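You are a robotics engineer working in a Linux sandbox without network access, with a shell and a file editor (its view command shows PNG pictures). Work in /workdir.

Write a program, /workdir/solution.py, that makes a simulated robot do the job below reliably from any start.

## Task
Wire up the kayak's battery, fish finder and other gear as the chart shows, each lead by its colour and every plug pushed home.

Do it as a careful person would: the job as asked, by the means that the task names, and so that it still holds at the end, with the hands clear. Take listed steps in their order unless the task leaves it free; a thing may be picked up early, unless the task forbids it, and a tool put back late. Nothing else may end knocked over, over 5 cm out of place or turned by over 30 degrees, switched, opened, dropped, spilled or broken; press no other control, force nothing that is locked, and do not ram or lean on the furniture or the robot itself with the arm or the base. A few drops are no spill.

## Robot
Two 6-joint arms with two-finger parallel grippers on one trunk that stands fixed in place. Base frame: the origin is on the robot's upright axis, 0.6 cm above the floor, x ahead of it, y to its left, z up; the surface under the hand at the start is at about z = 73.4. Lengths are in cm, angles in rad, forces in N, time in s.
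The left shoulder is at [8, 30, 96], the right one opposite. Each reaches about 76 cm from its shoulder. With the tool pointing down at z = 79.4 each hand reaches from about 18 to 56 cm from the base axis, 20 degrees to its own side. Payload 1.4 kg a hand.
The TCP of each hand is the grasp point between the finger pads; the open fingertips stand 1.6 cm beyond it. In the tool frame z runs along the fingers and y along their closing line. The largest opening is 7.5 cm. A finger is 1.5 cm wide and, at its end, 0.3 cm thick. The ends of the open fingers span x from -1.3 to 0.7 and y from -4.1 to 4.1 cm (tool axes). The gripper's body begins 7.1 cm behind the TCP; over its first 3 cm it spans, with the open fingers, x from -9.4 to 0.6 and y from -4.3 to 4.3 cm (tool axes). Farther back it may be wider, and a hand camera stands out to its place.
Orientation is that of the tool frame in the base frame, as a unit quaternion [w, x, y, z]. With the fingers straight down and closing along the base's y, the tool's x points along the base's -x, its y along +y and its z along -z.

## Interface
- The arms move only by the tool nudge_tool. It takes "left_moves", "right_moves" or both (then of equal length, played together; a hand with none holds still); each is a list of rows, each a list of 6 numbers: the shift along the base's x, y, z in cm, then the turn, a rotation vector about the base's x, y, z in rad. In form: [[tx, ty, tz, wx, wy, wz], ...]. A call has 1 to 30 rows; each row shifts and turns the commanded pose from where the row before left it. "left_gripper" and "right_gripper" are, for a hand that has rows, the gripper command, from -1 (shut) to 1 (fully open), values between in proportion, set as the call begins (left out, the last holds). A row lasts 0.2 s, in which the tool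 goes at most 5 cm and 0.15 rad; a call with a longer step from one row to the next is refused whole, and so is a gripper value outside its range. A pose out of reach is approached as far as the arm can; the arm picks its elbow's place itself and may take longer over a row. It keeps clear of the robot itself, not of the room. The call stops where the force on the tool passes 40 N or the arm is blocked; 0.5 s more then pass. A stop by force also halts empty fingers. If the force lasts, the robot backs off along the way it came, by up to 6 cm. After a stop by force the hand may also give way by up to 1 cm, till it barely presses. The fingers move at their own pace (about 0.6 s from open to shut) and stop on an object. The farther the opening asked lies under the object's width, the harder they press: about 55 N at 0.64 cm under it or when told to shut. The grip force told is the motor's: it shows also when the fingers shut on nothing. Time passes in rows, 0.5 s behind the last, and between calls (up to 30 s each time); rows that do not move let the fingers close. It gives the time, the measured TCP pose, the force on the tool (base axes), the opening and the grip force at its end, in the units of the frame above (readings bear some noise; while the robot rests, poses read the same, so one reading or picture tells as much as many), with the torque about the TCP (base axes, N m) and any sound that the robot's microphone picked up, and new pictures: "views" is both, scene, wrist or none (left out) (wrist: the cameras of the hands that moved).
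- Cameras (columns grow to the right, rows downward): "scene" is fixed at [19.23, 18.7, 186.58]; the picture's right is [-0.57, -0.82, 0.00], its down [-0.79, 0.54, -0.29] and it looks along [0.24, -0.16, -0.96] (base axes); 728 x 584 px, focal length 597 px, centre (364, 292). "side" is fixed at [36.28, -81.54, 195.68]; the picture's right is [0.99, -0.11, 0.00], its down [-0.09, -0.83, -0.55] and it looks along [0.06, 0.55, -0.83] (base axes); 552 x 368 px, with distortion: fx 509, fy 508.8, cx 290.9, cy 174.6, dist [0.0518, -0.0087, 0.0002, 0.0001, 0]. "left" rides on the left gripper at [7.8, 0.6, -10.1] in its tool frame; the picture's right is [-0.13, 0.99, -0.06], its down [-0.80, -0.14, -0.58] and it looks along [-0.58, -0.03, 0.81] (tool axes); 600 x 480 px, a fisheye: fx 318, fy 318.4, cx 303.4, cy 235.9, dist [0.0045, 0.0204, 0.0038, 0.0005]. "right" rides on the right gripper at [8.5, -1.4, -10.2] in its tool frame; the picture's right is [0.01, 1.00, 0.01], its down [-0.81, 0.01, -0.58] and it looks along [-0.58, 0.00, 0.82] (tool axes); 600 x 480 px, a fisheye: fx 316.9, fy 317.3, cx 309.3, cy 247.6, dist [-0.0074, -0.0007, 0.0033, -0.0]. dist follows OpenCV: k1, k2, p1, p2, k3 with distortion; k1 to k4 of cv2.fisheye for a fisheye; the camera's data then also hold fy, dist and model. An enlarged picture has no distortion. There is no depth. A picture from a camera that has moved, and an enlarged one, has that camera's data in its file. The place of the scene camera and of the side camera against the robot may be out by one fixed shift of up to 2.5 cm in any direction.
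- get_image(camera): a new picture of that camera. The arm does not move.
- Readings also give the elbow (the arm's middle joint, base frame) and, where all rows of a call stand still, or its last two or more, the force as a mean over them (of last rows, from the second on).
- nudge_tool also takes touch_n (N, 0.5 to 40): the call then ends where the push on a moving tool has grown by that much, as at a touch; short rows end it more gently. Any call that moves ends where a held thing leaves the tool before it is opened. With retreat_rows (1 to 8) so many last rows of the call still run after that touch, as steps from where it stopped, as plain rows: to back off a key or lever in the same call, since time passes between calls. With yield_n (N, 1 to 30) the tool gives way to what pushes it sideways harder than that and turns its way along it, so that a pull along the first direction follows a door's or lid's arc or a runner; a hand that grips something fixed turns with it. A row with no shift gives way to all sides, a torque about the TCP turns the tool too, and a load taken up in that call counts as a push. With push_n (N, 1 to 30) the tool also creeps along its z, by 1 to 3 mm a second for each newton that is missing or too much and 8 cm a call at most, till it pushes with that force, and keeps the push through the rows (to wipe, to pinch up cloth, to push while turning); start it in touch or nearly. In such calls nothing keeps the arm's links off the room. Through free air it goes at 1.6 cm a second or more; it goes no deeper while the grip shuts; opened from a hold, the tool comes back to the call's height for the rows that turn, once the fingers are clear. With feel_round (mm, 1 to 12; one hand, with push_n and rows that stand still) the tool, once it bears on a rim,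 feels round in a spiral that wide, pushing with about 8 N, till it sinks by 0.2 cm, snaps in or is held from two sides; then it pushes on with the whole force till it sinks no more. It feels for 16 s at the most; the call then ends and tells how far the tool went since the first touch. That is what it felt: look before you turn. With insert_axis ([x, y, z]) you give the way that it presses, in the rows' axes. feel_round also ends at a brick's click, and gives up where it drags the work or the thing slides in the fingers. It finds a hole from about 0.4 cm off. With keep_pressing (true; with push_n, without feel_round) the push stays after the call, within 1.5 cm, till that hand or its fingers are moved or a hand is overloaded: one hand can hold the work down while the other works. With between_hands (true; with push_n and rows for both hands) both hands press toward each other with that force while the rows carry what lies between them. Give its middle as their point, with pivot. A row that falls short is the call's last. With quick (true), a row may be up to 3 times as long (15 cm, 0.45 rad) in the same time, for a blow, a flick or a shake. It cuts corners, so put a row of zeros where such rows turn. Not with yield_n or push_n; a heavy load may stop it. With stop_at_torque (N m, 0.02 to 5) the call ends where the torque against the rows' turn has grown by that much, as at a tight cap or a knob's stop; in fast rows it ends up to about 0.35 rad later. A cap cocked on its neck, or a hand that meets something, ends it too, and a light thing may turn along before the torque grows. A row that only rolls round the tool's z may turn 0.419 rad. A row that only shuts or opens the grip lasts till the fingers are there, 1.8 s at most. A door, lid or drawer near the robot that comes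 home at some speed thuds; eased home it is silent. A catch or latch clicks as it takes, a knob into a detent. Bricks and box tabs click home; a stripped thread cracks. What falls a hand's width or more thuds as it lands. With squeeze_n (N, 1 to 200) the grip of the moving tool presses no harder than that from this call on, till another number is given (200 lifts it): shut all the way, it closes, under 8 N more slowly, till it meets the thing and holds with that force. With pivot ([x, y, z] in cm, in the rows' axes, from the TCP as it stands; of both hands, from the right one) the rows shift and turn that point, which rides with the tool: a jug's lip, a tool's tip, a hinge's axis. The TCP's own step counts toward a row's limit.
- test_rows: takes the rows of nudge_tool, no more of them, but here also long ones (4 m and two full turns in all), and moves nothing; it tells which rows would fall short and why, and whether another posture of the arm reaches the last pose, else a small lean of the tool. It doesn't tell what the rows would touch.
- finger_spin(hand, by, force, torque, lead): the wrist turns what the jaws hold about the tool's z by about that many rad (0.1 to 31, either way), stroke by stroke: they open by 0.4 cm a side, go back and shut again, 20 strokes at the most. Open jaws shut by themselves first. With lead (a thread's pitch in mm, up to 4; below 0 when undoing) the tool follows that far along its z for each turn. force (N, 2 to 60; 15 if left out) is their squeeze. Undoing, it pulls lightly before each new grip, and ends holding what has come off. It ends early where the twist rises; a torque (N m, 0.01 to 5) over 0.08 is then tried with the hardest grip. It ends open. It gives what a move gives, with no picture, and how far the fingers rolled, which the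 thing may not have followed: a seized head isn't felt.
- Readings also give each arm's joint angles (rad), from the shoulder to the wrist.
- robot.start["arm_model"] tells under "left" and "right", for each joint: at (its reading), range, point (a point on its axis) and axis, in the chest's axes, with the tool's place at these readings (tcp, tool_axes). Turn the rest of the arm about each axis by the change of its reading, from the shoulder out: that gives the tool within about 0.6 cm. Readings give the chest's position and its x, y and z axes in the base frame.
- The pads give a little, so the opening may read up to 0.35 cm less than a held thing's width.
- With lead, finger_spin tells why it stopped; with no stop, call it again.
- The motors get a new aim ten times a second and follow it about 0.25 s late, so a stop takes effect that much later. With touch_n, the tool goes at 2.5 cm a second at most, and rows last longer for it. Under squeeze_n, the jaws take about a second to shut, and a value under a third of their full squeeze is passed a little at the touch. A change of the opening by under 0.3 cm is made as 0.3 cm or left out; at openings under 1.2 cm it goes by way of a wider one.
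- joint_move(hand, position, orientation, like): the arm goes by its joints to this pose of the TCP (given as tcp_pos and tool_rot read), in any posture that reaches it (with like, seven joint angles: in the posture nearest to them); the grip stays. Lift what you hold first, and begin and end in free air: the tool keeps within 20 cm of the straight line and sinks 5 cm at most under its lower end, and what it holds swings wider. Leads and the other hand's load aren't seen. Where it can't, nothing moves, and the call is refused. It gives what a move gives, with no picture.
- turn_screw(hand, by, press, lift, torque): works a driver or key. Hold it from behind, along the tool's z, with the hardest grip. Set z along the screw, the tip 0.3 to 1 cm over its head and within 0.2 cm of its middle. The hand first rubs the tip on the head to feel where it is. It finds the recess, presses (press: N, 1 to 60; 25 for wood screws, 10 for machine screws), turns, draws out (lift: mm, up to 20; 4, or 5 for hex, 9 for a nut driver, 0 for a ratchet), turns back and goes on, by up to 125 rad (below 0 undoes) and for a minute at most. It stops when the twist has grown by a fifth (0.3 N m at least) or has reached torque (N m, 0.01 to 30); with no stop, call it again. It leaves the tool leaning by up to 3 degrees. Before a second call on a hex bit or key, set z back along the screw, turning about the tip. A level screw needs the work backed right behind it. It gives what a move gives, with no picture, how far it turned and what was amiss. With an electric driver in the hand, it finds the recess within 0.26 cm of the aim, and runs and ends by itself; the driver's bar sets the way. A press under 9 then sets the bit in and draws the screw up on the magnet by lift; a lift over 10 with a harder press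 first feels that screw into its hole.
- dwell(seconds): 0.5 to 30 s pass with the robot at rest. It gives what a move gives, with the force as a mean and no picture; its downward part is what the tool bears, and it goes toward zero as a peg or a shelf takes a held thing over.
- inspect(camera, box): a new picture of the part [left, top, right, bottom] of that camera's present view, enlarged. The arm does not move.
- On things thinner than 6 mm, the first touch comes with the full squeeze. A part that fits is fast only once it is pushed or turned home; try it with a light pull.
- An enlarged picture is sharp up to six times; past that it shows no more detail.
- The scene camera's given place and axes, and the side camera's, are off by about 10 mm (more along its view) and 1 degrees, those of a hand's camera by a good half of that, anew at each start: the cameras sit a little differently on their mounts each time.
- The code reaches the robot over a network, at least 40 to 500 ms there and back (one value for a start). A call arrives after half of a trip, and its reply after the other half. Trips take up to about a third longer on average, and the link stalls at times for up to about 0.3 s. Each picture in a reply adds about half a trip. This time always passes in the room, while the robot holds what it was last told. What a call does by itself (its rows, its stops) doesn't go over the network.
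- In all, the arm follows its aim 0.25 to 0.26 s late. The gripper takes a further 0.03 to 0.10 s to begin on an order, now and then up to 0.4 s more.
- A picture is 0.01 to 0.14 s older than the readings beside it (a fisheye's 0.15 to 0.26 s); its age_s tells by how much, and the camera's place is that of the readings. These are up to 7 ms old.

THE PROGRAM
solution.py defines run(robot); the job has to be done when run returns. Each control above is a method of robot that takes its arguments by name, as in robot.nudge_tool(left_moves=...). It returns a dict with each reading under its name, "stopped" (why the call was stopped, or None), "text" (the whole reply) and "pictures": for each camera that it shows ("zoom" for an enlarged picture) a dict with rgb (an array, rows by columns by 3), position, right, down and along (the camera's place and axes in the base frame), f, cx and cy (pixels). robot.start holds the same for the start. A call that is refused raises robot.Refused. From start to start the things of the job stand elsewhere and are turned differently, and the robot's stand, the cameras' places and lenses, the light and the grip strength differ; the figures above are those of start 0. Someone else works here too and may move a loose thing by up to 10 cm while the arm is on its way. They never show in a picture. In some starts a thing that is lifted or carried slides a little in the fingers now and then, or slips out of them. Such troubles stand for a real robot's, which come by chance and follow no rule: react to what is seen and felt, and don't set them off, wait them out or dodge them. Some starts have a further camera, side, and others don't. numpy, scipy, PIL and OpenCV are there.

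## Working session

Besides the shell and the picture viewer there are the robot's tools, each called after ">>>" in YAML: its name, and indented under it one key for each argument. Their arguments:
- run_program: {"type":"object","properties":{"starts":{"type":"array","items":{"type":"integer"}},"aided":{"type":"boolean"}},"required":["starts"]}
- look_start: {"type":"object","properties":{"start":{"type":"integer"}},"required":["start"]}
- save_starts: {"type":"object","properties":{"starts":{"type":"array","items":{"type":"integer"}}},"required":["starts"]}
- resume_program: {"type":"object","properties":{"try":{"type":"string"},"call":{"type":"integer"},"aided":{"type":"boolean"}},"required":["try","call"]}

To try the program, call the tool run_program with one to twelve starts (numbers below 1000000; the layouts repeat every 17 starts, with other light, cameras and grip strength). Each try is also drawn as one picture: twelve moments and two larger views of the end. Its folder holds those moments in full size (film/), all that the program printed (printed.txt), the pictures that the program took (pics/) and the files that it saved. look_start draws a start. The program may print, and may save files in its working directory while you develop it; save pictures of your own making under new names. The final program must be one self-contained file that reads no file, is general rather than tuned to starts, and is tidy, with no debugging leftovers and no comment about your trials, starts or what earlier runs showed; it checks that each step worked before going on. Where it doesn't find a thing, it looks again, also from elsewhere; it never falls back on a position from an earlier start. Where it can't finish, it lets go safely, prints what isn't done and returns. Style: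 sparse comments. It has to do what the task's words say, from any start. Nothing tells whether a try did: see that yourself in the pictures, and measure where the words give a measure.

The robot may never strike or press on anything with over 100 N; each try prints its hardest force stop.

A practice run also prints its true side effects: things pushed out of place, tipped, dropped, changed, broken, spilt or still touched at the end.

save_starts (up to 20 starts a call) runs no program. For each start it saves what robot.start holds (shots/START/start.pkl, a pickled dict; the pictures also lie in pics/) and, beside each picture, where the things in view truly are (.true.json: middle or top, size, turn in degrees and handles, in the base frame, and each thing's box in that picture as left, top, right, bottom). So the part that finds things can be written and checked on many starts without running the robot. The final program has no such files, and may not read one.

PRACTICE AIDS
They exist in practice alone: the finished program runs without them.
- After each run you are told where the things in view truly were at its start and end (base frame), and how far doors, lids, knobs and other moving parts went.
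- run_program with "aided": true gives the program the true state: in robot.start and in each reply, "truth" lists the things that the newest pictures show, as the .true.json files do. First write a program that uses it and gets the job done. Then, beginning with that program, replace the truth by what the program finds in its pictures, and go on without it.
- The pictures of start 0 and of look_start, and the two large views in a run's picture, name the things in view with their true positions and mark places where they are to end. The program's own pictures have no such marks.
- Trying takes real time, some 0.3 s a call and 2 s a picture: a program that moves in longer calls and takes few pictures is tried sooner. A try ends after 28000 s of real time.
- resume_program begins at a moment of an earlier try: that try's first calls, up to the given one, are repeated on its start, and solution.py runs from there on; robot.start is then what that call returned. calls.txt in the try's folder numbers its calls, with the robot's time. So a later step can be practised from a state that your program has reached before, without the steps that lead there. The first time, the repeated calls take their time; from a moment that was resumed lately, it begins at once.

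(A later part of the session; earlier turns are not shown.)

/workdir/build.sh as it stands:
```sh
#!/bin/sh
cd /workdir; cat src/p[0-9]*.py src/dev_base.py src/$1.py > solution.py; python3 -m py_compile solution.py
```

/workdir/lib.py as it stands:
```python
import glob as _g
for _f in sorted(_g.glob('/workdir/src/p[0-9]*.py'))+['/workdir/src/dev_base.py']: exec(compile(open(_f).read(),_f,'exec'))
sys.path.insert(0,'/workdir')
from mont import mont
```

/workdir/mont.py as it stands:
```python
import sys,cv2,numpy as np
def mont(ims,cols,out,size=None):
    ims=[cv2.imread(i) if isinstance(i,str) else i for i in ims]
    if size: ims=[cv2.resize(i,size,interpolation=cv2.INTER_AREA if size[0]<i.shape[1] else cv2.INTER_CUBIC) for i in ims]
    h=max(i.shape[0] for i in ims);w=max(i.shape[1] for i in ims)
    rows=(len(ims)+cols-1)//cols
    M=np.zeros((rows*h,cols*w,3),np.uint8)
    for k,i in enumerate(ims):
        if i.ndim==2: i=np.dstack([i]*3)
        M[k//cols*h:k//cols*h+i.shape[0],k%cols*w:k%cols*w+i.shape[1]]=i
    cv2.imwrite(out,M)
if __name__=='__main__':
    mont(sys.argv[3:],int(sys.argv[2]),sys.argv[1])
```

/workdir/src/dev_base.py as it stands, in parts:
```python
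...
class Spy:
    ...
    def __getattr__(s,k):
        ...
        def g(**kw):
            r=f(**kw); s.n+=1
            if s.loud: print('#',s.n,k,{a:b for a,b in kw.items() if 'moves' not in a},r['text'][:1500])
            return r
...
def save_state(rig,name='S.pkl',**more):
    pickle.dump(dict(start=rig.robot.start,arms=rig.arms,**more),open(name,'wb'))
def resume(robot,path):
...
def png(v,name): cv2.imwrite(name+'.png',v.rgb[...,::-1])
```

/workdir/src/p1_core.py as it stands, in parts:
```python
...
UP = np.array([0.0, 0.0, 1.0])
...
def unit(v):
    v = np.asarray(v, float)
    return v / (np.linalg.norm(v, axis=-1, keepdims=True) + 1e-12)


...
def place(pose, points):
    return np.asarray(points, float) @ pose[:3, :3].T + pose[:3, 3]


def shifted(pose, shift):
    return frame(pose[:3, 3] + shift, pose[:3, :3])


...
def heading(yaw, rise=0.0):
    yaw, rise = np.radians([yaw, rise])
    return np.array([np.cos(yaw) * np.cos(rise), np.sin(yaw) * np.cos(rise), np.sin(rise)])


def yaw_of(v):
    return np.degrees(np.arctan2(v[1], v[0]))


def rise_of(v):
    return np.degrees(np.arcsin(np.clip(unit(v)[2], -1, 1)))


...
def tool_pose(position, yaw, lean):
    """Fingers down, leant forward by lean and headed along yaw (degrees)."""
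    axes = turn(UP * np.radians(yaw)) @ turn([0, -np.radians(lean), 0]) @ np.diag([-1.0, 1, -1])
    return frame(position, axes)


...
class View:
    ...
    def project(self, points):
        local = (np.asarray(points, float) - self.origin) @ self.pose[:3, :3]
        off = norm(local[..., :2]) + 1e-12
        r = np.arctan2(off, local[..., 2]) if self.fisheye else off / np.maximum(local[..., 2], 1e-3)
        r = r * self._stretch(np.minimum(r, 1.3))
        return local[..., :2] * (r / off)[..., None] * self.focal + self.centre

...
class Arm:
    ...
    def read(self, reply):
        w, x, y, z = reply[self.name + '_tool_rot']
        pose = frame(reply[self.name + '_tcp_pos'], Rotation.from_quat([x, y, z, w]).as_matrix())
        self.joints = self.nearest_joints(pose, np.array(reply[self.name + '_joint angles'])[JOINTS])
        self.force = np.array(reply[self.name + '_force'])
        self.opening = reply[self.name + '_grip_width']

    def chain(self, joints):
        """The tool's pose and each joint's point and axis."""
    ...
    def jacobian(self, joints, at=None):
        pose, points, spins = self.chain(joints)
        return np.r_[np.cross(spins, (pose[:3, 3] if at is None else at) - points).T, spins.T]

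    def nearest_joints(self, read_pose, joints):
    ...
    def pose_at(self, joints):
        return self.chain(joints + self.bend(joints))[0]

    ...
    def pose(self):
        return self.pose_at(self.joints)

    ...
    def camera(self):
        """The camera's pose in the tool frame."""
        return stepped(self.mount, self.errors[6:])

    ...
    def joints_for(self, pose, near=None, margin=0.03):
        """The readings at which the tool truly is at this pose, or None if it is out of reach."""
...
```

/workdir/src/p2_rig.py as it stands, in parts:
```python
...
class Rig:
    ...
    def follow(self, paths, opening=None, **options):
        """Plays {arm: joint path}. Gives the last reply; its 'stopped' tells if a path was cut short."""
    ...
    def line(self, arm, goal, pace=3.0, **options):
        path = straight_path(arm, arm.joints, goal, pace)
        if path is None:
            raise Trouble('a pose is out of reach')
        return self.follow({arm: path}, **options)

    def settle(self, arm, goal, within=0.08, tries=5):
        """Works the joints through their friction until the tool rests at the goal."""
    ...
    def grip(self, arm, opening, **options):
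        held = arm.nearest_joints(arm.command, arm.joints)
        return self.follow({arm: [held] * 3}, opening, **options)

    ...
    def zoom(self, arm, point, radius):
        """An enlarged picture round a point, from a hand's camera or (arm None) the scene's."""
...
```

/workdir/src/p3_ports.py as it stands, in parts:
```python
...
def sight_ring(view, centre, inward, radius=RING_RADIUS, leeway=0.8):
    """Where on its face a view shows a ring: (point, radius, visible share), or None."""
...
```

View /workdir/tmp/a.jpg

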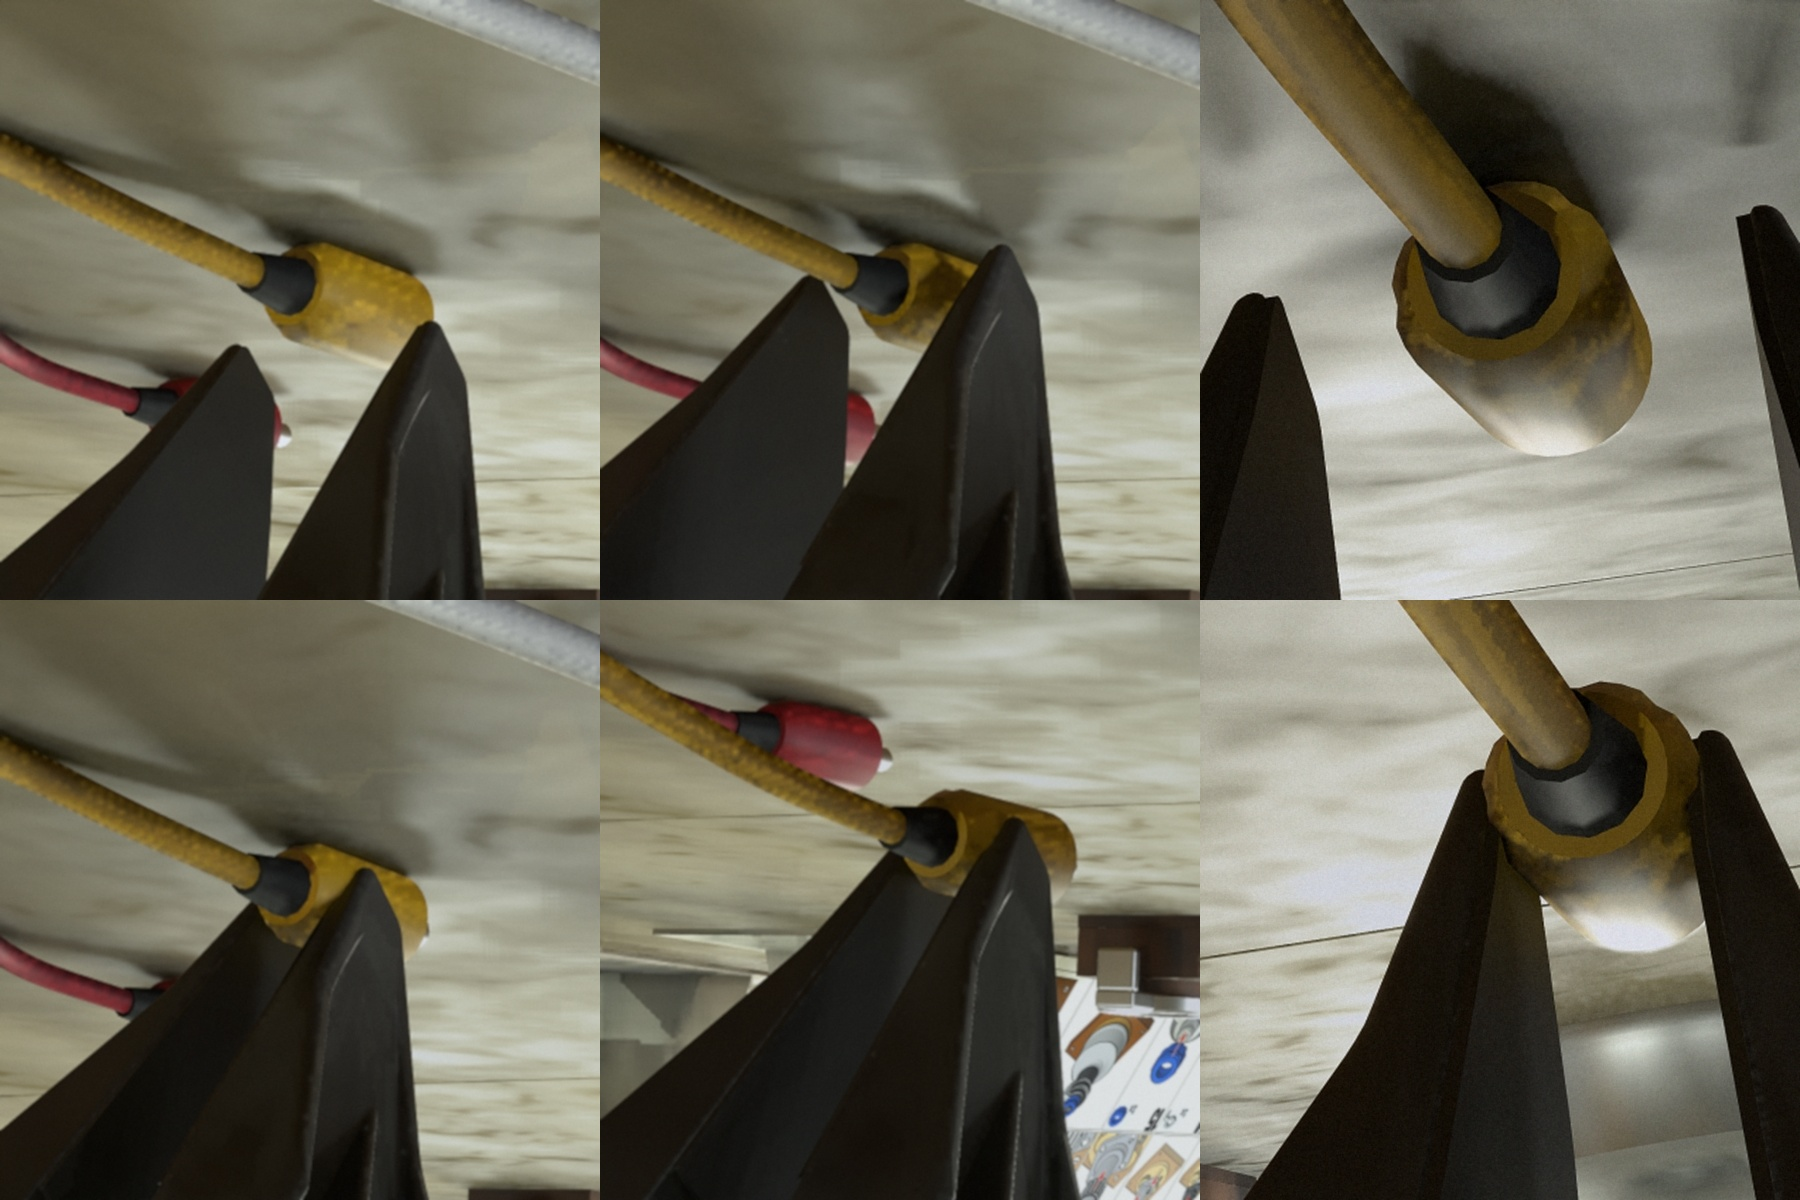

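```bash
cd /workdir && grep -v '^right\|^chest\|elbow\|joint\|tool_rot\|torque\|^ *$' runs/011_start47/printed.txt | cut -c1-260 | tr '\n' ' ' | sed 's/# /\n/g; s/left_//g' | cut -c1-330
python3 - <<'E'
s=open('/workdir/src/dev_base.py').read()
s=s.replace("""            if s.loud: print('#',s.n,k,{a:b for a,b in kw.items() if 'moves' not in a},r['text'][:1500])""",
"""            if s.loud and k not in('inspect','get_image'):
                hs=[h for h in('left','right') if h+'_moves' in kw]
                rest=[l for l in r['text'].split('\\n') if not l.startswith(('left_','right_','chest','clock','left joints','right joints'))]
                print('#',s.n,k[:5],{a:(round(b,2) if isinstance(b,float) else b) for a,b in kw.items() if 'moves' not in a and 'axis' not in a},*[(h[0],len(kw[h+'_moves']),r.get(h+'_force'),r.get(h+'_grip_width'),r.get(h+'_grip_force')) for h in hs],' | '.join(rest)[:400])""")
open('/workdir/src/dev_base.py','w').write(s)
E
```

```text
1 nudge_tool {} clock: 59.0 tcp_pos: [41.94, 25.0, 79.45] force: [-1.7, 0.8, 0.2] grip_width: 4.0 grip_force: 0.1 
2 nudge_tool {'right_gripper': 1.0} clock: 61.3 tcp_pos: [41.94, 25.0, 79.44] force: [-1.1, 1.1, 0.2] grip_width: 4.0 grip_force: 0.1 
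3 nudge_tool {'gripper': -0.1466666666666666} clock: 62.5 tcp_pos: [40.84, 25.44, 77.52] force: [0.6, 0.6, 1.2] grip_width: 3.2 grip_force: 0.1 
4 nudge_tool {} clock: 63.9 tcp_pos: [40.49, 25.64, 76.99] force: [-1.6, 1.2, 1.0] grip_width: 3.2 grip_force: 0.1 
5 nudge_tool {} clock: 65.3 tcp_pos: [40.59, 25.57, 76.99] force: [-0.8, 0.3, -0.3] grip_width: 3.2 grip_force: 0.1 
6 nudge_tool {} clock: 66.8 tcp_pos: [40.31, 25.65, 76.87] force: [-1.3, -0.6, 0.0] grip_width: 3.2 grip_force: 0.1 
7 nudge_tool {} clock: 68.2 tcp_pos: [40.7, 25.49, 76.95] force: [0.6, -0.5, 0.1] grip_width: 3.2 grip_force: 0.0 
8 nudge_tool {} clock: 69.6 tcp_pos: [40.24, 25.66, 76.79] force: [-0.9, -0.4, -0.6] grip_width: 3.2 grip_force: 0.1 [ 0.19 -0.13  0.01 -0.   -0.01  0.  ] 
9 inspect {'camera': 'right', 'box': [265, 150, 355, 240]} 6.49 times; it has an f, cx and cy of its own 
10 nudge_tool {'touch_n': 3} clock: 72.9 tcp_pos: [40.6, 25.53, 75.66] force: [-1.1, 0.1, -0.8] grip_width: 3.2 grip_force: 0.3 stopped in row 10 (left hand): the force on the tool changed by as much as was asked; the commanded pose now lies on the row's line, as far along as the tool got touch [39.64 26.5  75.47] 
11 inspect {'camera': 'right', 'box': [266, 150, 356, 240]} 6.48 times; it has an f, cx and cy of its own 
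12 nudge_tool {} clock: 74.8 tcp_pos: [40.14, 25.65, 75.68] force: [1.1, -1.1, -0.2] grip_width: 3.2 grip_force: 0.0 
13 nudge_tool {} clock: 76.2 tcp_pos: [40.12, 25.71, 75.74] force: [1.3, 0.2, -0.7] grip_width: 3.2 grip_force: 0.1 
14 nudge_tool {} clock: 77.7 tcp_pos: [40.24, 25.67, 75.76] force: [1.1, -1.8, -0.2] grip_width: 3.2 grip_force: 0.1 
15 nudge_tool {} clock: 79.1 tcp_pos: [40.35, 25.66, 75.86] force: [-0.2, 0.4, -0.6] grip_width: 3.2 grip_force: 0.1 
16 nudge_tool {} clock: 80.5 tcp_pos: [40.39, 25.67, 75.86] force: [-0.5, -0.2, -0.7] grip_width: 3.2 grip_force: 0.1 [ 0.06 -0.14  0.04 -0.   -0.01  0.  ] 
17 inspect {'camera': 'left', 'box': [233, 190, 327, 284]} 6.25 times; it has an f, cx and cy of its own 
18 nudge_tool {'gripper': -1.0} clock: 82.6 tcp_pos: [40.4, 25.75, 75.87] force: [1.0, 0.2, 0.3] mean force: [0.49, -0.72, -0.13] grip_width: 1.3 grip_force: 49.6 
19 inspect {'camera': 'right', 'box': [266, 150, 356, 240]} 6.48 times; it has an f, cx and cy of its own 
20 nudge_tool {} clock: 84.3 tcp_pos: [39.71, 25.91, 79.23] force: [-0.6, -0.4, -0.8] grip_width: 1.3 grip_force: 50.0 
21 nudge_tool {'gripper': -1.0} clock: 85.7 tcp_pos: [39.71, 25.91, 79.23] force: [0.0, -0.3, -0.6] mean force: [-0.16, -0.17, -1.19] grip_width: 1.3 grip_force: 50.1 
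22 inspect {'camera': 'right', 'box': [265, 191, 355, 281]} 6.58 times; it has an f, cx and cy of its own 
23 inspect {'camera': 'left', 'box': [218, 205, 314, 301]} 6.05 times; it has an f, cx and cy of its own 
```

```bash
cd /workdir && cat >> src/dev_base.py <<'E'
def draw_plug(v,face,d,k=1.0,im=None,col=(255,0,255)):
    im=v.rgb[...,::-1].copy() if im is None else im
    u=unit(np.cross(d,UP+1e-4));w=np.cross(d,u);a=np.linspace(0,2*np.pi,40)
    for s,r in [(-3.63,.3),(-2.7,.43),(-2.3,.75),(-.1,.75),(.88,.1)]:
        p=v.project(face+k*(s*d+r*(np.cos(a)[:,None]*u+np.sin(a)[:,None]*w)))
        cv2.polylines(im,[np.int32(np.clip(p,-1e4,1e4)*16)],False,col,1,cv2.LINE_AA,4)
    return im
E
cat > tmp/t.py <<'E'
exec(open('lib.py').read())
D=pickle.load(open('runs/011_start47/S.pkl','rb'));V=D['V'];L=D['arms'][0]
T2=L.pose_at(V[2].joints);face=np.array([39.49,28.99,74.66]);d=heading(90)
f=place(np.linalg.inv(T2),face);dd=T2[:3,:3].T@d;print(f,dd,L.camera[:3,3],L.errors[6:9]);f[1]=0;dd[1]=0
ims=[draw_plug(v,face,d) for v in (V[0],V[2])]+[draw_plug(v,place(L.pose,f),L.pose[:3,:3]@dd) for v in V[4:]]
mont(ims,2,'tmp/a.jpg')
E
python3 tmp/t.py
```

```text
[-1.02 -0.06  2.35] [-0.74  0.    0.67] [  7.66   1.45 -10.1 ] [-0.23  0.14  0.15]
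```

View /workdir/tmp/a.jpg

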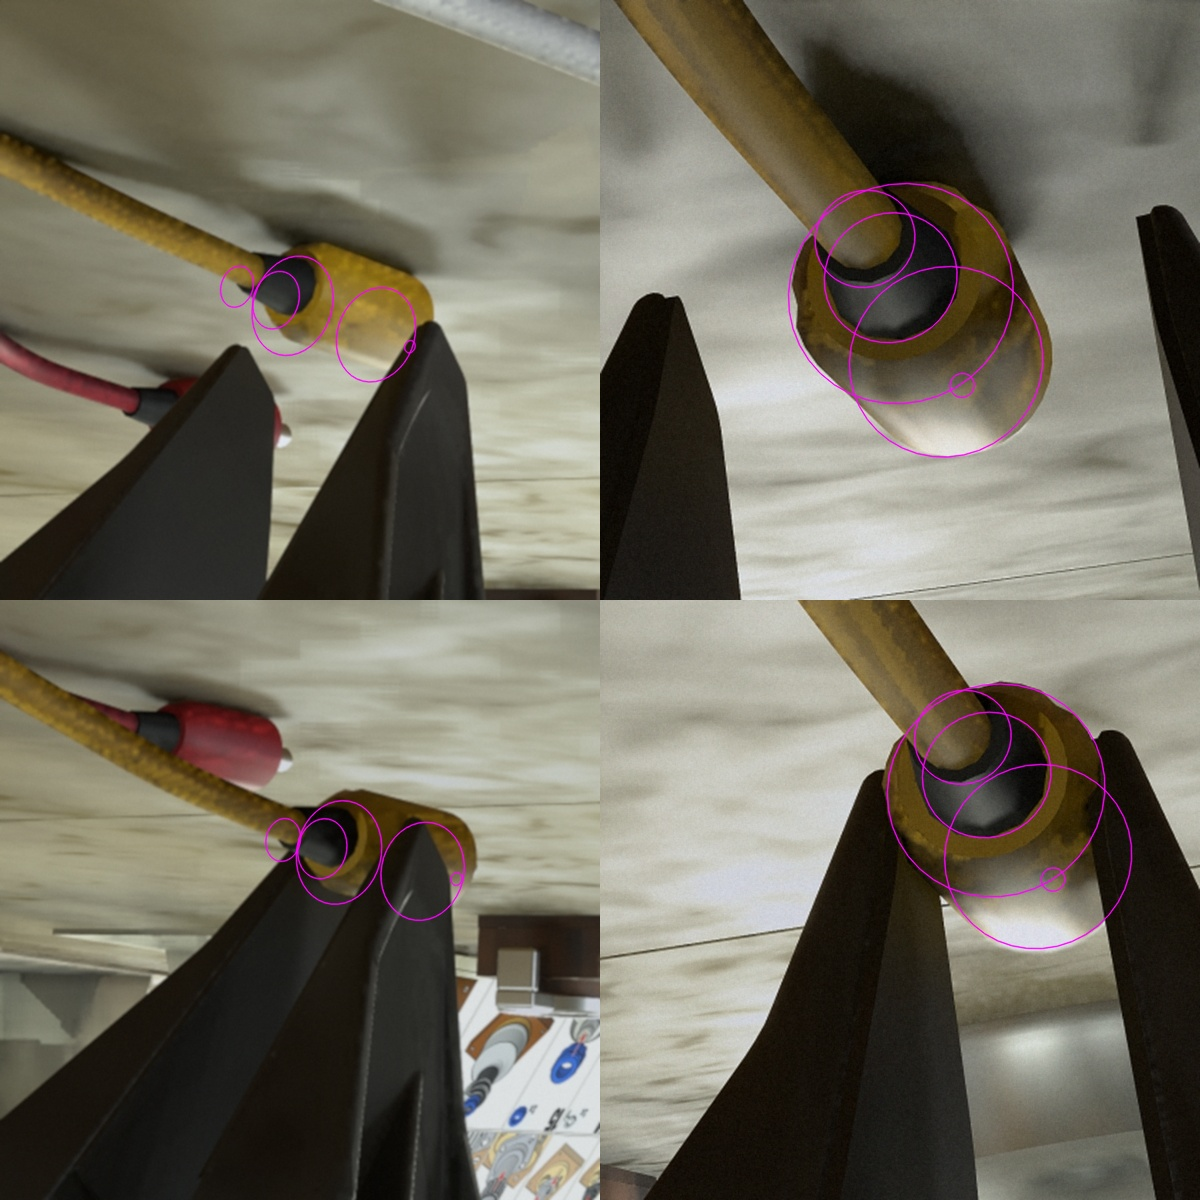

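```bash
cd /workdir && cat > src/e3.py <<'E'
def run(robot):
    rig,D=resume(robot,'011_start47/S.pkl');L,R=rig.arms;P=D['P'];rig.robot.loud=True
    V=[];f=np.array([-1.03,0,2.35]);dd=unit([-.743,0,.669]);tip=f+.88*dd
    n=heading(-5.3);port=P[0]
    def at(gap,up=0):
        T=tool_pose([0,0,0],-5.3,42);return shifted(T,port-gap*n+up*UP-place(T,tip))
    def rel(T=None):
        e=place(L.pose if T is None else T,tip)-port;d=(L.pose if T is None else T)[:3,:3]@dd
        return np.array([e@n,e@np.cross(UP,n),e[2],yaw_of(d)+5.3,rise_of(d)])
    rig.line(R,tool_pose([38,5,82],60,42));rig.line(R,tool_pose([42,16,79],62,45))
    rig.line(L,at(3,1.5));rig.grip(L,0)
    v=rig.zoom(L,port,2);V.append(v);s=sight_ring(v,port,n);print(s,port);port=s[0]
    rig.line(L,at(.6));print(rel());rig.settle(L,at(.6));print(rel())
    v=rig.zoom(L,port,2);V.append(v);s=sight_ring(v,port,n);print(s,port)
    V.append(rig.zoom(R,port-n,2.5))
    save_state(rig,V=V,P=P,port=port);print('saved at',rig.robot.n)
    for k in range(12):
        r=robot.nudge_tool(left_moves=[list(n*.1)+[0,0,0]]*4+[[0]*6]*2);L.read(r);L.command=shifted(L.command,n*.4)
        print(k,rel(),r['left_force'],r['left_torque'],[l for l in r['text'].split('\n') if not l.startswith(('left','right','chest','clock'))],list(set(r)-set(D['start'])),np.degrees(L.nearest_joints(L.command,L.joints)-L.joints))
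        if k in (3,11): V.append(rig.zoom(R,port-n,2.5))
    V.append(rig.zoom(L,port,2))
    for i,v in enumerate(V): png(v,'z%d'%i)
    print(' '*3000)
E
./build.sh e3; tail -4 runs/011_start47/calls.txt
```

```text
41 84.3 s nudge_tool
42 85.7 s nudge_tool
43 86.0 s inspect
44 86.5 s inspect
```

>>> resume_program:
  try: "011_start47"
  call: 42

```text
start 47: the program ran to its end; ended at 130 s after 28 calls; force stops 0; side effects: yellow lead a is still touched; picture: runs/012_start47/film.png
truly, at the start (base frame, cm): white lead middle [30.2, -6.7, 74.3]; white plug middle [31.2, 22.0, 74.7], turned -167.0 degrees; white plug middle [24.0, -35.8, 74.7], turned -143.0 degrees; blue lead middle [38.2, -29.1, 74.5]; blue plug middle [33.6, -9.2, 74.7], turned 31.0 degrees; blue plug middle [38.4, -49.5, 74.7], turned -176.0 degrees; yellow lead middle [40.8, 10.4, 74.3]; yellow plug middle [40.8, 27.0, 74.7], turned -38.0 degrees; yellow plug middle [40.9, -6.2, 74.7], turned -148.0 degrees; green lead middle [40.8, -22.5, 74.4]; green plug middle [38.7, -6.8, 74.7], turned -50.0 degrees; green plug middle [38.1, -37.7, 74.8], turned -113.0 degrees; red lead middle [46.4, 18.5, 74.4]; red plug middle [49.5, 34.4, 74.7], turned -117.0 degrees; red plug middle [43.4, 2.3, 74.7], turned -79.0 degrees; kayak battery middle [56.1, -4.2, 82.8], turned -84.0 degrees
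truly, at the end (base frame, cm): white lead middle [30.2, -6.7, 74.3]; white plug middle [31.2, 22.0, 74.7], turned -167.0 degrees; white plug middle [24.0, -35.8, 74.7], turned -143.0 degrees; blue lead middle [38.2, -29.1, 74.5]; blue plug middle [33.6, -9.2, 74.7], turned 31.0 degrees; blue plug middle [38.4, -49.5, 74.7], turned -176.0 degrees; yellow lead middle [39.4, 18.6, 75.1]; yellow plug middle [50.2, 26.7, 76.2], turned 171.0 degrees; yellow plug middle [38.1, 3.3, 74.8], turned -169.0 degrees; green lead middle [40.8, -22.5, 74.4]; green plug middle [38.7, -6.8, 74.7], turned -50.0 degrees; green plug middle [38.1, -37.7, 74.8], turned -113.0 degrees; red lead middle [46.4, 18.5, 74.4]; red plug middle [49.5, 34.4, 74.7], turned -117.0 degrees; red plug middle [43.4, 2.3, 74.7], turned -79.0 degrees; kayak battery middle [56.1, -4.2, 82.8], turned -84.0 degrees
```

```bash
cd /workdir && python3 mont.py tmp/a.jpg 3 runs/012_start47/z?.png; cut -c1-320 runs/012_start47/printed.txt | grep -v '^ *$'
```

```text
# 1 nudge {} ('r', 4, [-1.0, -0.1, -1.1], 7.5, 0.1) 
# 2 nudge {} ('r', 5, [-5.5, -9.8, 5.1], 7.48, 0.0) right hand out of reach, approached as far as the arm can: row 4 (row 4: the arm would meet the other arm; short by 1.1 cm and 0.017 rad)
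# 3 nudge {} ('l', 14, [-1.7, 0.0, 1.1], 1.3, 50.0) 
# 4 nudge {'left_gripper': -1.0} ('l', 3, [-1.1, -0.2, -0.1], 1.3, 50.0) 
(array([51.2 , 27.22, 78.28]), 0.8804640453895889, 0.3055555555555556) [51.24 27.68 77.98]
# 6 nudge {} ('l', 2, [-2.0, -0.5, 0.0], 1.3, 49.9) 
[-1.33  0.32 -0.05 -0.23 -0.32]
# 7 nudge {} ('l', 3, [0.2, -0.8, -0.6], 1.3, 50.1) 
# 8 nudge {} ('l', 3, [1.3, 0.1, -0.8], 1.3, 49.9) 
# 9 nudge {} ('l', 3, [1.4, -0.1, 1.5], 1.3, 50.3) 
# 10 nudge {} ('l', 3, [0.0, -0.3, 0.5], 1.3, 50.2) 
# 11 nudge {} ('l', 3, [1.4, -0.2, 0.1], 1.3, 50.1) 
[-0.96  0.04 -0.21 -0.09 -0.31]
(array([51.26, 27.92, 78.07]), 0.888217271016624, 0.4027777777777778) [51.2  27.22 78.28]
saved at 13
0 [-0.76  0.08 -0.11 -0.1  -0.05] [-2.3, 1.2, 0.1] [0.0, -0.04, -0.02] [] ['left_mean force', 'right_mean force', "left joints allow a turn about the tool's z of"] [ 0.03  0.63 -1.42  0.75 -0.17  0.33]
1 [-0.15  0.06  0.17 -0.25  0.45] [-0.4, -0.4, 0.4] [-0.04, -0.01, 0.02] [] ['left_mean force', 'right_mean force', "left joints allow a turn about the tool's z of"] [ 0.04  0.88 -1.32  0.92 -0.01  0.4 ]
2 [-0.06  0.08 -0.05 -0.1  -0.17] [-2.1, 0.6, 1.1] [-0.03, -0.03, 0.01] [] ['left_mean force', 'right_mean force', "left joints allow a turn about the tool's z of"] [ 0.01  0.92 -1.54  0.48 -0.19  0.31]
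3 [-0.05  0.09 -0.32 -0.2  -0.94] [-2.3, -0.2, -0.1] [-0.03, -0.02, 0.01] [] ['left_mean force', 'right_mean force', "left joints allow a turn about the tool's z of"] [ 0.05  0.98 -1.83 -0.05 -0.11  0.44]
4 [-0.06  0.02 -0.64 -0.34 -1.91] [-2.8, 0.5, 0.5] [0.03, 0.01, 0.01] [] ['left_mean force', 'right_mean force', "left joints allow a turn about the tool's z of"] [ 0.04  0.93 -1.94 -0.88  0.03  0.49]
5 [-0.03  0.04 -0.99 -0.19 -2.79] [-3.3, 0.4, 0.3] [-0.01, 0.03, 0.02] [] ['left_mean force', 'right_mean force', "left joints allow a turn about the tool's z of"] [ 0.01  0.77 -2.07 -1.47 -0.13  0.4 ]
6 [-0.02  0.04 -1.3  -0.19 -3.76] [-4.3, 1.0, 0.7] [0.01, 0.07, -0.01] [] ['left_mean force', 'right_mean force', "left joints allow a turn about the tool's z of"] [ 0.02  0.7  -2.11 -2.32 -0.12  0.39]
7 [-0.01  0.04 -1.53 -0.2  -4.49] [-4.7, 0.7, 1.0] [0.01, -0.01, 0.03] [] ['left_mean force', 'right_mean force', "left joints allow a turn about the tool's z of"] [ 0.04  0.79 -2.42 -2.83 -0.11  0.4 ]
8 [-0.    0.02 -1.79 -0.2  -5.32] [-4.6, 0.8, 0.8] [0.01, 0.03, -0.02] [] ['left_mean force', 'right_mean force', "left joints allow a turn about the tool's z of"] [ 0.03  0.78 -2.59 -3.49 -0.11  0.39]
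9 [ 0.02  0.03 -2.1  -0.16 -6.19] [-5.5, 0.6, 1.7] [0.0, 0.08, -0.01] [] ['left_mean force', 'right_mean force', "left joints allow a turn about the tool's z of"] [-0.    0.68 -2.71 -4.14 -0.23  0.4 ]
10 [ 0.03  0.03 -2.25 -0.31 -6.8 ] [-7.7, 1.3, 1.1] [-0.04, -0.01, 0.01] [] ['left_mean force', 'right_mean force', "left joints allow a turn about the tool's z of"] [ 0.07  0.89 -3.1  -4.58 -0.03  0.52]
11 [ 0.02  0.05 -2.61 -0.16 -7.89] [-4.9, 0.7, 0.7] [-0.01, 0.1, -0.02] [] ['left_mean force', 'right_mean force', "left joints allow a turn about the tool's z of"] [ 0.05  0.67 -3.05 -5.49 -0.18  0.42]
```

View /workdir/tmp/a.jpg

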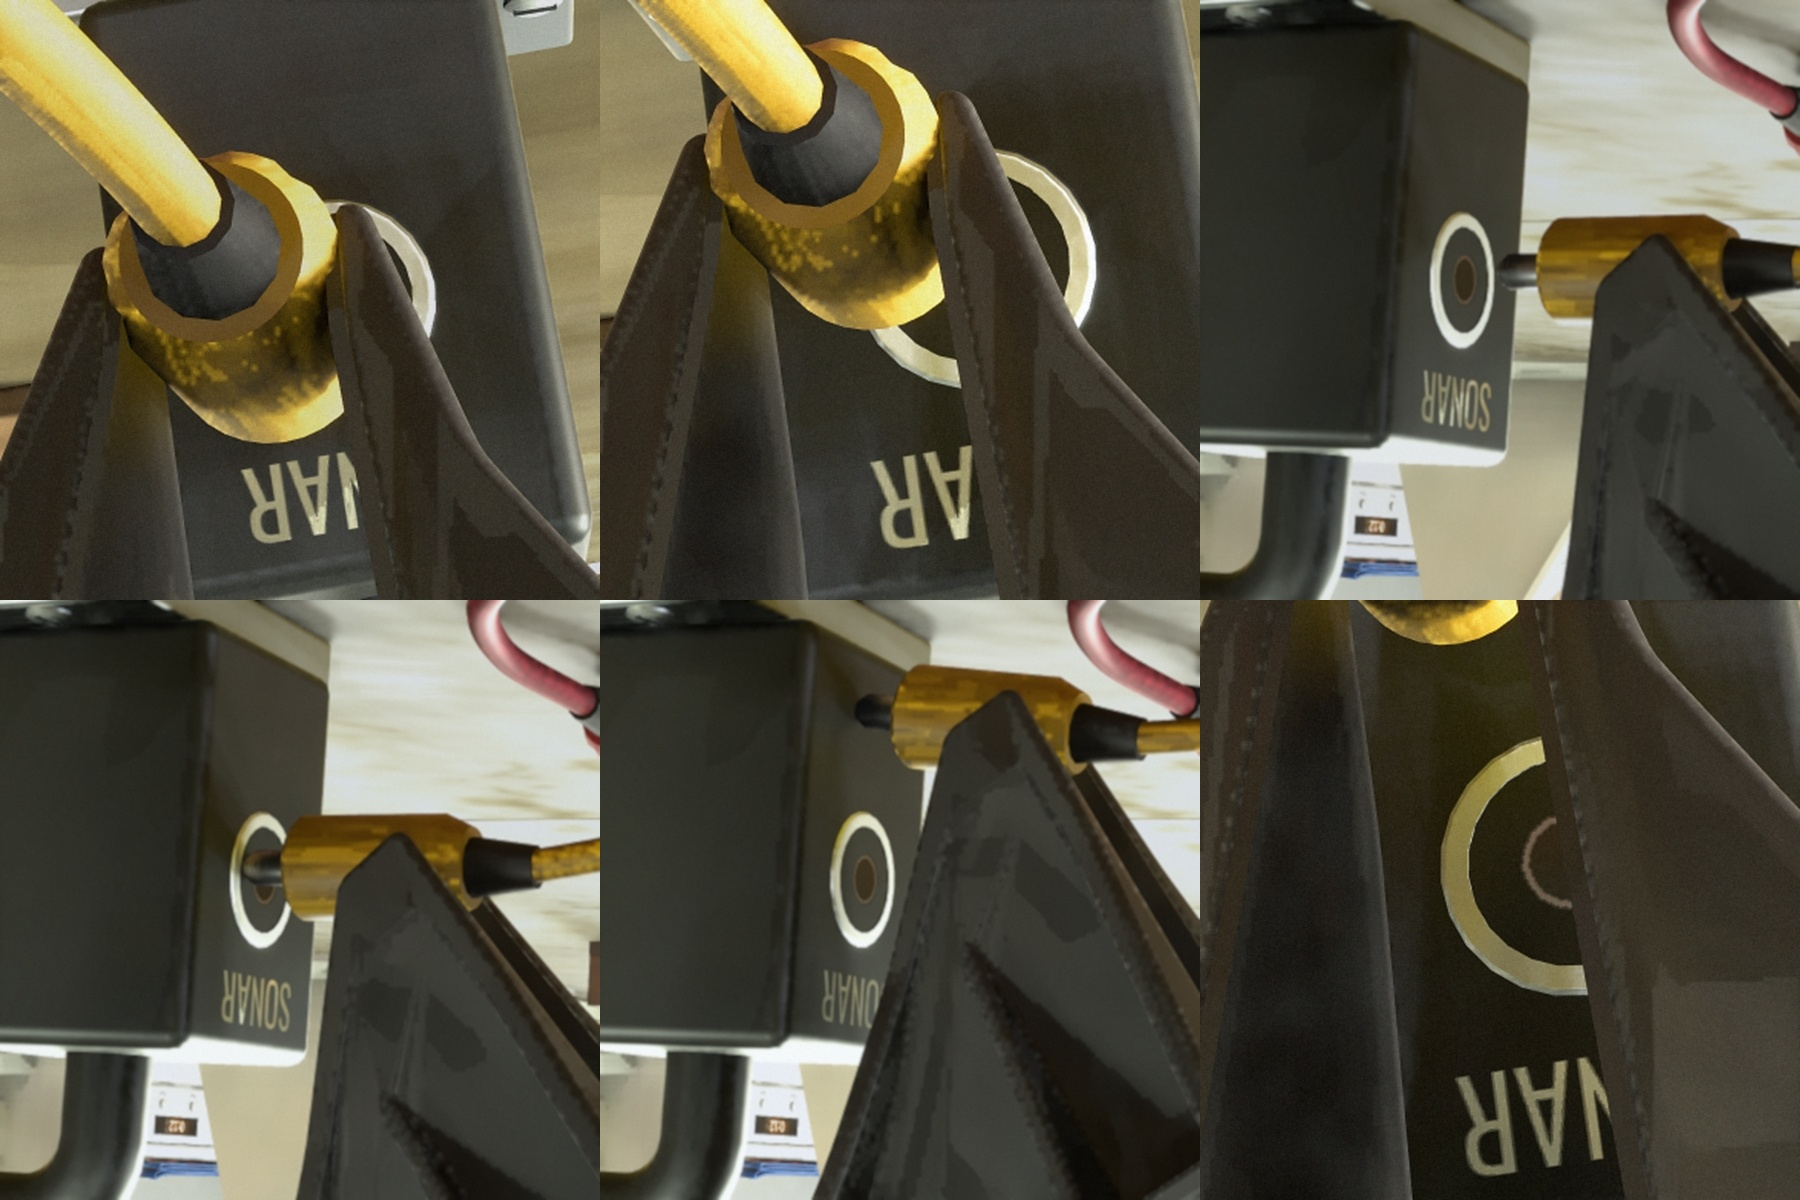

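```bash
cd /workdir
cat > src/e4.py <<'E'
def run(robot):
    rig,D=resume(robot,'012_start47/S.pkl');L,R=rig.arms;P=D['P']
    V=[];f=np.array([-1.03,0,2.35]);dd=unit([-.743,0,.669]);tip=f+.88*dd
    n=heading(-5.3);port=np.array([51.26, 27.92, 78.07])
    def at(gap,up=0):
        T=tool_pose([0,0,0],-5.3,42);return shifted(T,port-gap*n+up*UP-place(T,tip))
    def rel(T=None):
        e=place(L.pose if T is None else T,tip)-port;d=(L.pose if T is None else T)[:3,:3]@dd
        return np.array([e@n,e@np.cross(UP,n),e[2],yaw_of(d)+5.3,rise_of(d)])
    K=np.array([80,80,80,10,10,10.])
    def show(r,tag):
        J=L.jacobian(L.joints);tau=J[:3].T@np.array(r['left_mean force'])/100+J[3:].T@np.array(r['left_torque'])
        print(tag,rel(),np.array(r['left_mean force']),'tau',tau,'lag',np.degrees(L.nearest_joints(L.command,L.joints)-L.joints),*[l for l in r['text'].split('\n') if not l.startswith(('left','right','chest','clock'))])
    rig.line(L,at(2.5))
    cmd=L.joints_for(at(2.5),L.joints)
    for gap in (1.8,1.2,.7,.3):
        q=L.joints_for(at(gap),L.joints)
        cmd=cmd+(q-L.joints)
        show(rig.follow({L:[cmd]*4}),gap)
    V.append(rig.zoom(R,port-n,2.5))
    q=L.joints_for(at(-.3),L.joints);lag=cmd-L.joints
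    show(rig.follow({L:list(np.linspace(cmd,q+lag,4))+[q+lag]*3}),'in')
    V.append(rig.zoom(R,port-n,2.5))
    for F in (2,4,6,8,10,13,16,19,22,25,28):
        q=L.joints_for(at(-rel()[0]),L.joints)
        J=L.jacobian(q,place(L.chain(q)[0],tip))[:3]/100
        r=rig.follow({L:[q+lag+J.T@(F*n)/K]*4});show(r,'F%d'%F)
        if F in (10,28): V.append(rig.zoom(R,port-n,2.5))
        if r['stopped']: break
    for F in (10,0,-3,0):
        show(rig.follow({L:[q+lag*.5+J.T@(F*n)/K]*4}),'F%d'%F)
    rig.grip(L,3)
    rig.line(L,shifted(L.pose,UP*2.5-n*1.5));rig.grip(L,3)
    V.append(rig.zoom(R,port-n,2.5))
    V.append(rig.zoom(L,port,2))
    for i,v in enumerate(V): png(v,'z%d'%i)
    print(' '*3000)
E
./build.sh e4
```

```text
(no output)
```

>>> resume_program:
  try: "012_start47"
  call: 53

```text
start 47: the program ran to its end; ended at 143 s after 28 calls; force stops 0; side effects: none; picture: runs/013_start47/film.png
truly, at the start (base frame, cm): white lead middle [30.2, -6.7, 74.3]; white plug middle [31.2, 22.0, 74.7], turned -167.0 degrees; white plug middle [24.0, -35.8, 74.7], turned -143.0 degrees; blue lead middle [38.2, -29.1, 74.5]; blue plug middle [33.6, -9.2, 74.7], turned 31.0 degrees; blue plug middle [38.4, -49.5, 74.7], turned -176.0 degrees; yellow lead middle [40.8, 10.4, 74.3]; yellow plug middle [40.8, 27.0, 74.7], turned -38.0 degrees; yellow plug middle [40.9, -6.2, 74.7], turned -148.0 degrees; green lead middle [40.8, -22.5, 74.4]; green plug middle [38.7, -6.8, 74.7], turned -50.0 degrees; green plug middle [38.1, -37.7, 74.8], turned -113.0 degrees; red lead middle [46.4, 18.5, 74.4]; red plug middle [49.5, 34.4, 74.7], turned -117.0 degrees; red plug middle [43.4, 2.3, 74.7], turned -79.0 degrees; kayak battery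 middle [56.1, -4.2, 82.8], turned -84.0 degrees
truly, at the end (base frame, cm): white lead middle [30.2, -6.7, 74.3]; white plug middle [31.2, 22.0, 74.7], turned -167.0 degrees; white plug middle [24.0, -35.8, 74.7], turned -143.0 degrees; blue lead middle [38.2, -29.1, 74.5]; blue plug middle [33.6, -9.2, 74.7], turned 31.0 degrees; blue plug middle [38.4, -49.5, 74.7], turned -176.0 degrees; yellow lead middle [40.2, 18.9, 75.6]; yellow plug middle [51.1, 27.1, 78.4], turned -39.0 degrees; yellow plug middle [37.6, 3.6, 74.8], turned -175.0 degrees; green lead middle [40.8, -22.5, 74.4]; green plug middle [38.7, -6.8, 74.7], turned -50.0 degrees; green plug middle [38.1, -37.7, 74.8], turned -113.0 degrees; red lead middle [46.4, 18.5, 74.4]; red plug middle [49.5, 34.4, 74.7], turned -117.0 degrees; red plug middle [43.4, 2.3, 74.7], turned -79.0 degrees; kayak battery middle [56.1, -4.2, 82.8], turned -84.0 degrees
```

```bash
cd /workdir && python3 mont.py tmp/a.jpg 3 runs/013_start47/z?.png; cut -c1-420 runs/013_start47/printed.txt | grep -v '^ *$'
```

```text
1.8 [-2.19 -0.   -0.07 -0.2  -0.02] [-0.67 -0.11 -1.08] tau [ 0.04  0.52  0.57  0.27 -0.01  0.02] lag [-0.02 -0.35 -1.29  0.54 -0.27  0.35]
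1.2 [-0.7   0.01  1.02 -0.31  1.59] [-1.4   0.11  0.2 ] tau [-0.02  0.12  0.48  0.24 -0.01  0.02] lag [ 0.06  0.89 -1.28  0.9   0.02  0.63]
0.7 [-0.81  0.06 -0.07  0.02 -0.05] [-1.45  0.18  0.25] tau [-0.04  0.11  0.49  0.24 -0.    0.01] lag [ 0.05  0.93 -1.54  1.1  -0.19  0.77]
0.3 [-0.24  0.03 -0.05 -0.02  0.09] [-1.64  0.26  0.29] tau [-0.06  0.1   0.53  0.25  0.02 -0.01] lag [ 0.03  0.75 -1.49  1.35 -0.3   0.87]
in [ 0.03 -0.1  -0.08  0.05 -0.39] [-2.87 -0.18  0.8 ] tau [ 0.18  0.05  0.82  0.4  -0.08  0.  ] lag [ 0.05  0.97 -1.77  1.02 -0.05  0.62]
F2 [ 0.08 -0.07 -0.03  0.01 -0.28] [-2.98  0.13  0.25] tau [ 0.04  0.41  1.15  0.61 -0.05  0.01] lag [ 0.15  0.37 -1.62 -1.64  0.07  0.62]
F4 [ 0.17 -0.07  0.02  0.15 -0.14] [-3.87  0.16 -0.81] tau [0.03 1.05 1.88 0.99 0.01 0.  ] lag [ 0.08  0.17 -2.26 -3.86 -0.17  0.49]
F6 [ 0.29 -0.11  0.07  0.01 -0.03] [-5.05  0.5  -1.57] tau [-0.06  1.59  2.61  1.38  0.    0.01] lag [ 0.1  -0.01 -2.85 -6.2  -0.05  0.54]
F8 [ 0.43 -0.14  0.09 -0.06  0.21] [-7.79  0.45 -0.19] tau [ 0.07  1.44  3.26  1.72 -0.06 -0.  ] lag [ 0.03 -0.24 -3.64 -8.15 -0.21  0.62]
F10 [ 0.55 -0.16  0.13 -0.06  0.47] [-9.66  0.68 -0.86] tau [ 0.02  2.03  4.22  2.21 -0.01 -0.02] lag [  0.    -0.34  -4.54 -10.11  -0.27   0.58]
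F13 [ 0.79 -0.14  0.22 -0.09  0.57] [-12.03   0.79  -2.04] tau [-0.03  2.95  5.56  2.9  -0.02  0.07] lag [  0.12  -0.72  -5.15 -13.83  -0.16   0.58]
F16 [ 1.18 -0.15  0.29 -0.1   0.97] [-16.54   1.34   0.34] tau [-0.13  2.63  6.58  3.44  0.02  0.04] lag [  0.12  -1.16  -6.03 -16.93  -0.22   0.55] heard: snap
F19 [ 1.3  -0.15  0.31  0.01  0.31] [-21.65   2.1    2.5 ] tau [-0.33  2.6   8.02  4.29  0.08  0.05] lag [  0.15  -1.1   -6.88 -21.6   -0.31   0.44]
F22 [ 1.39 -0.13  0.39  0.08  0.58] [-22.76   2.07   0.79] tau [-0.28  3.51  8.98  4.77  0.04  0.07] lag [  0.26  -1.28  -8.03 -24.82  -0.24   0.34]
F25 [ 0.84 -0.13 -0.01  0.29 -1.26] [-27.22   2.16   2.12] tau [-0.22  3.48 10.15  5.34  0.03  0.07] lag [0. 0. 0. 0. 0. 0.] stops so far: 1 stopped in row 4 (left hand): the arm was blocked; the commanded pose is now the measured one
F10 [ 1.11 -0.12  0.15  0.12 -0.55] [-15.36   1.31   4.06] tau [-0.15  0.76  4.87  2.63 -0.01  0.05] lag [  0.12  -0.17  -3.68 -12.44  -0.01  -0.01] stops so far: 1
F0 [ 0.87 -0.17 -0.09  0.26 -1.17] [-8.67  0.76  7.61] tau [-0.09 -1.91  1.05  0.66  0.01 -0.  ] lag [-0.1   0.9  -0.85 -0.9  -0.09 -0.12] stops so far: 1
F-3 [ 0.81 -0.12 -0.15  0.26 -1.38] [-5.79  0.58  7.89] tau [-0.15 -2.59 -0.27 -0.06  0.05  0.02] lag [-0.04  1.22  0.07  2.46  0.03 -0.03] stops so far: 1
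F0 [ 0.88 -0.18 -0.1   0.26 -1.17] [-7.29  0.37  5.94] tau [ 0.01 -1.37  1.06  0.66 -0.04  0.06] lag [-0.12  0.86 -0.83 -0.88 -0.1  -0.13] stops so far: 1
```

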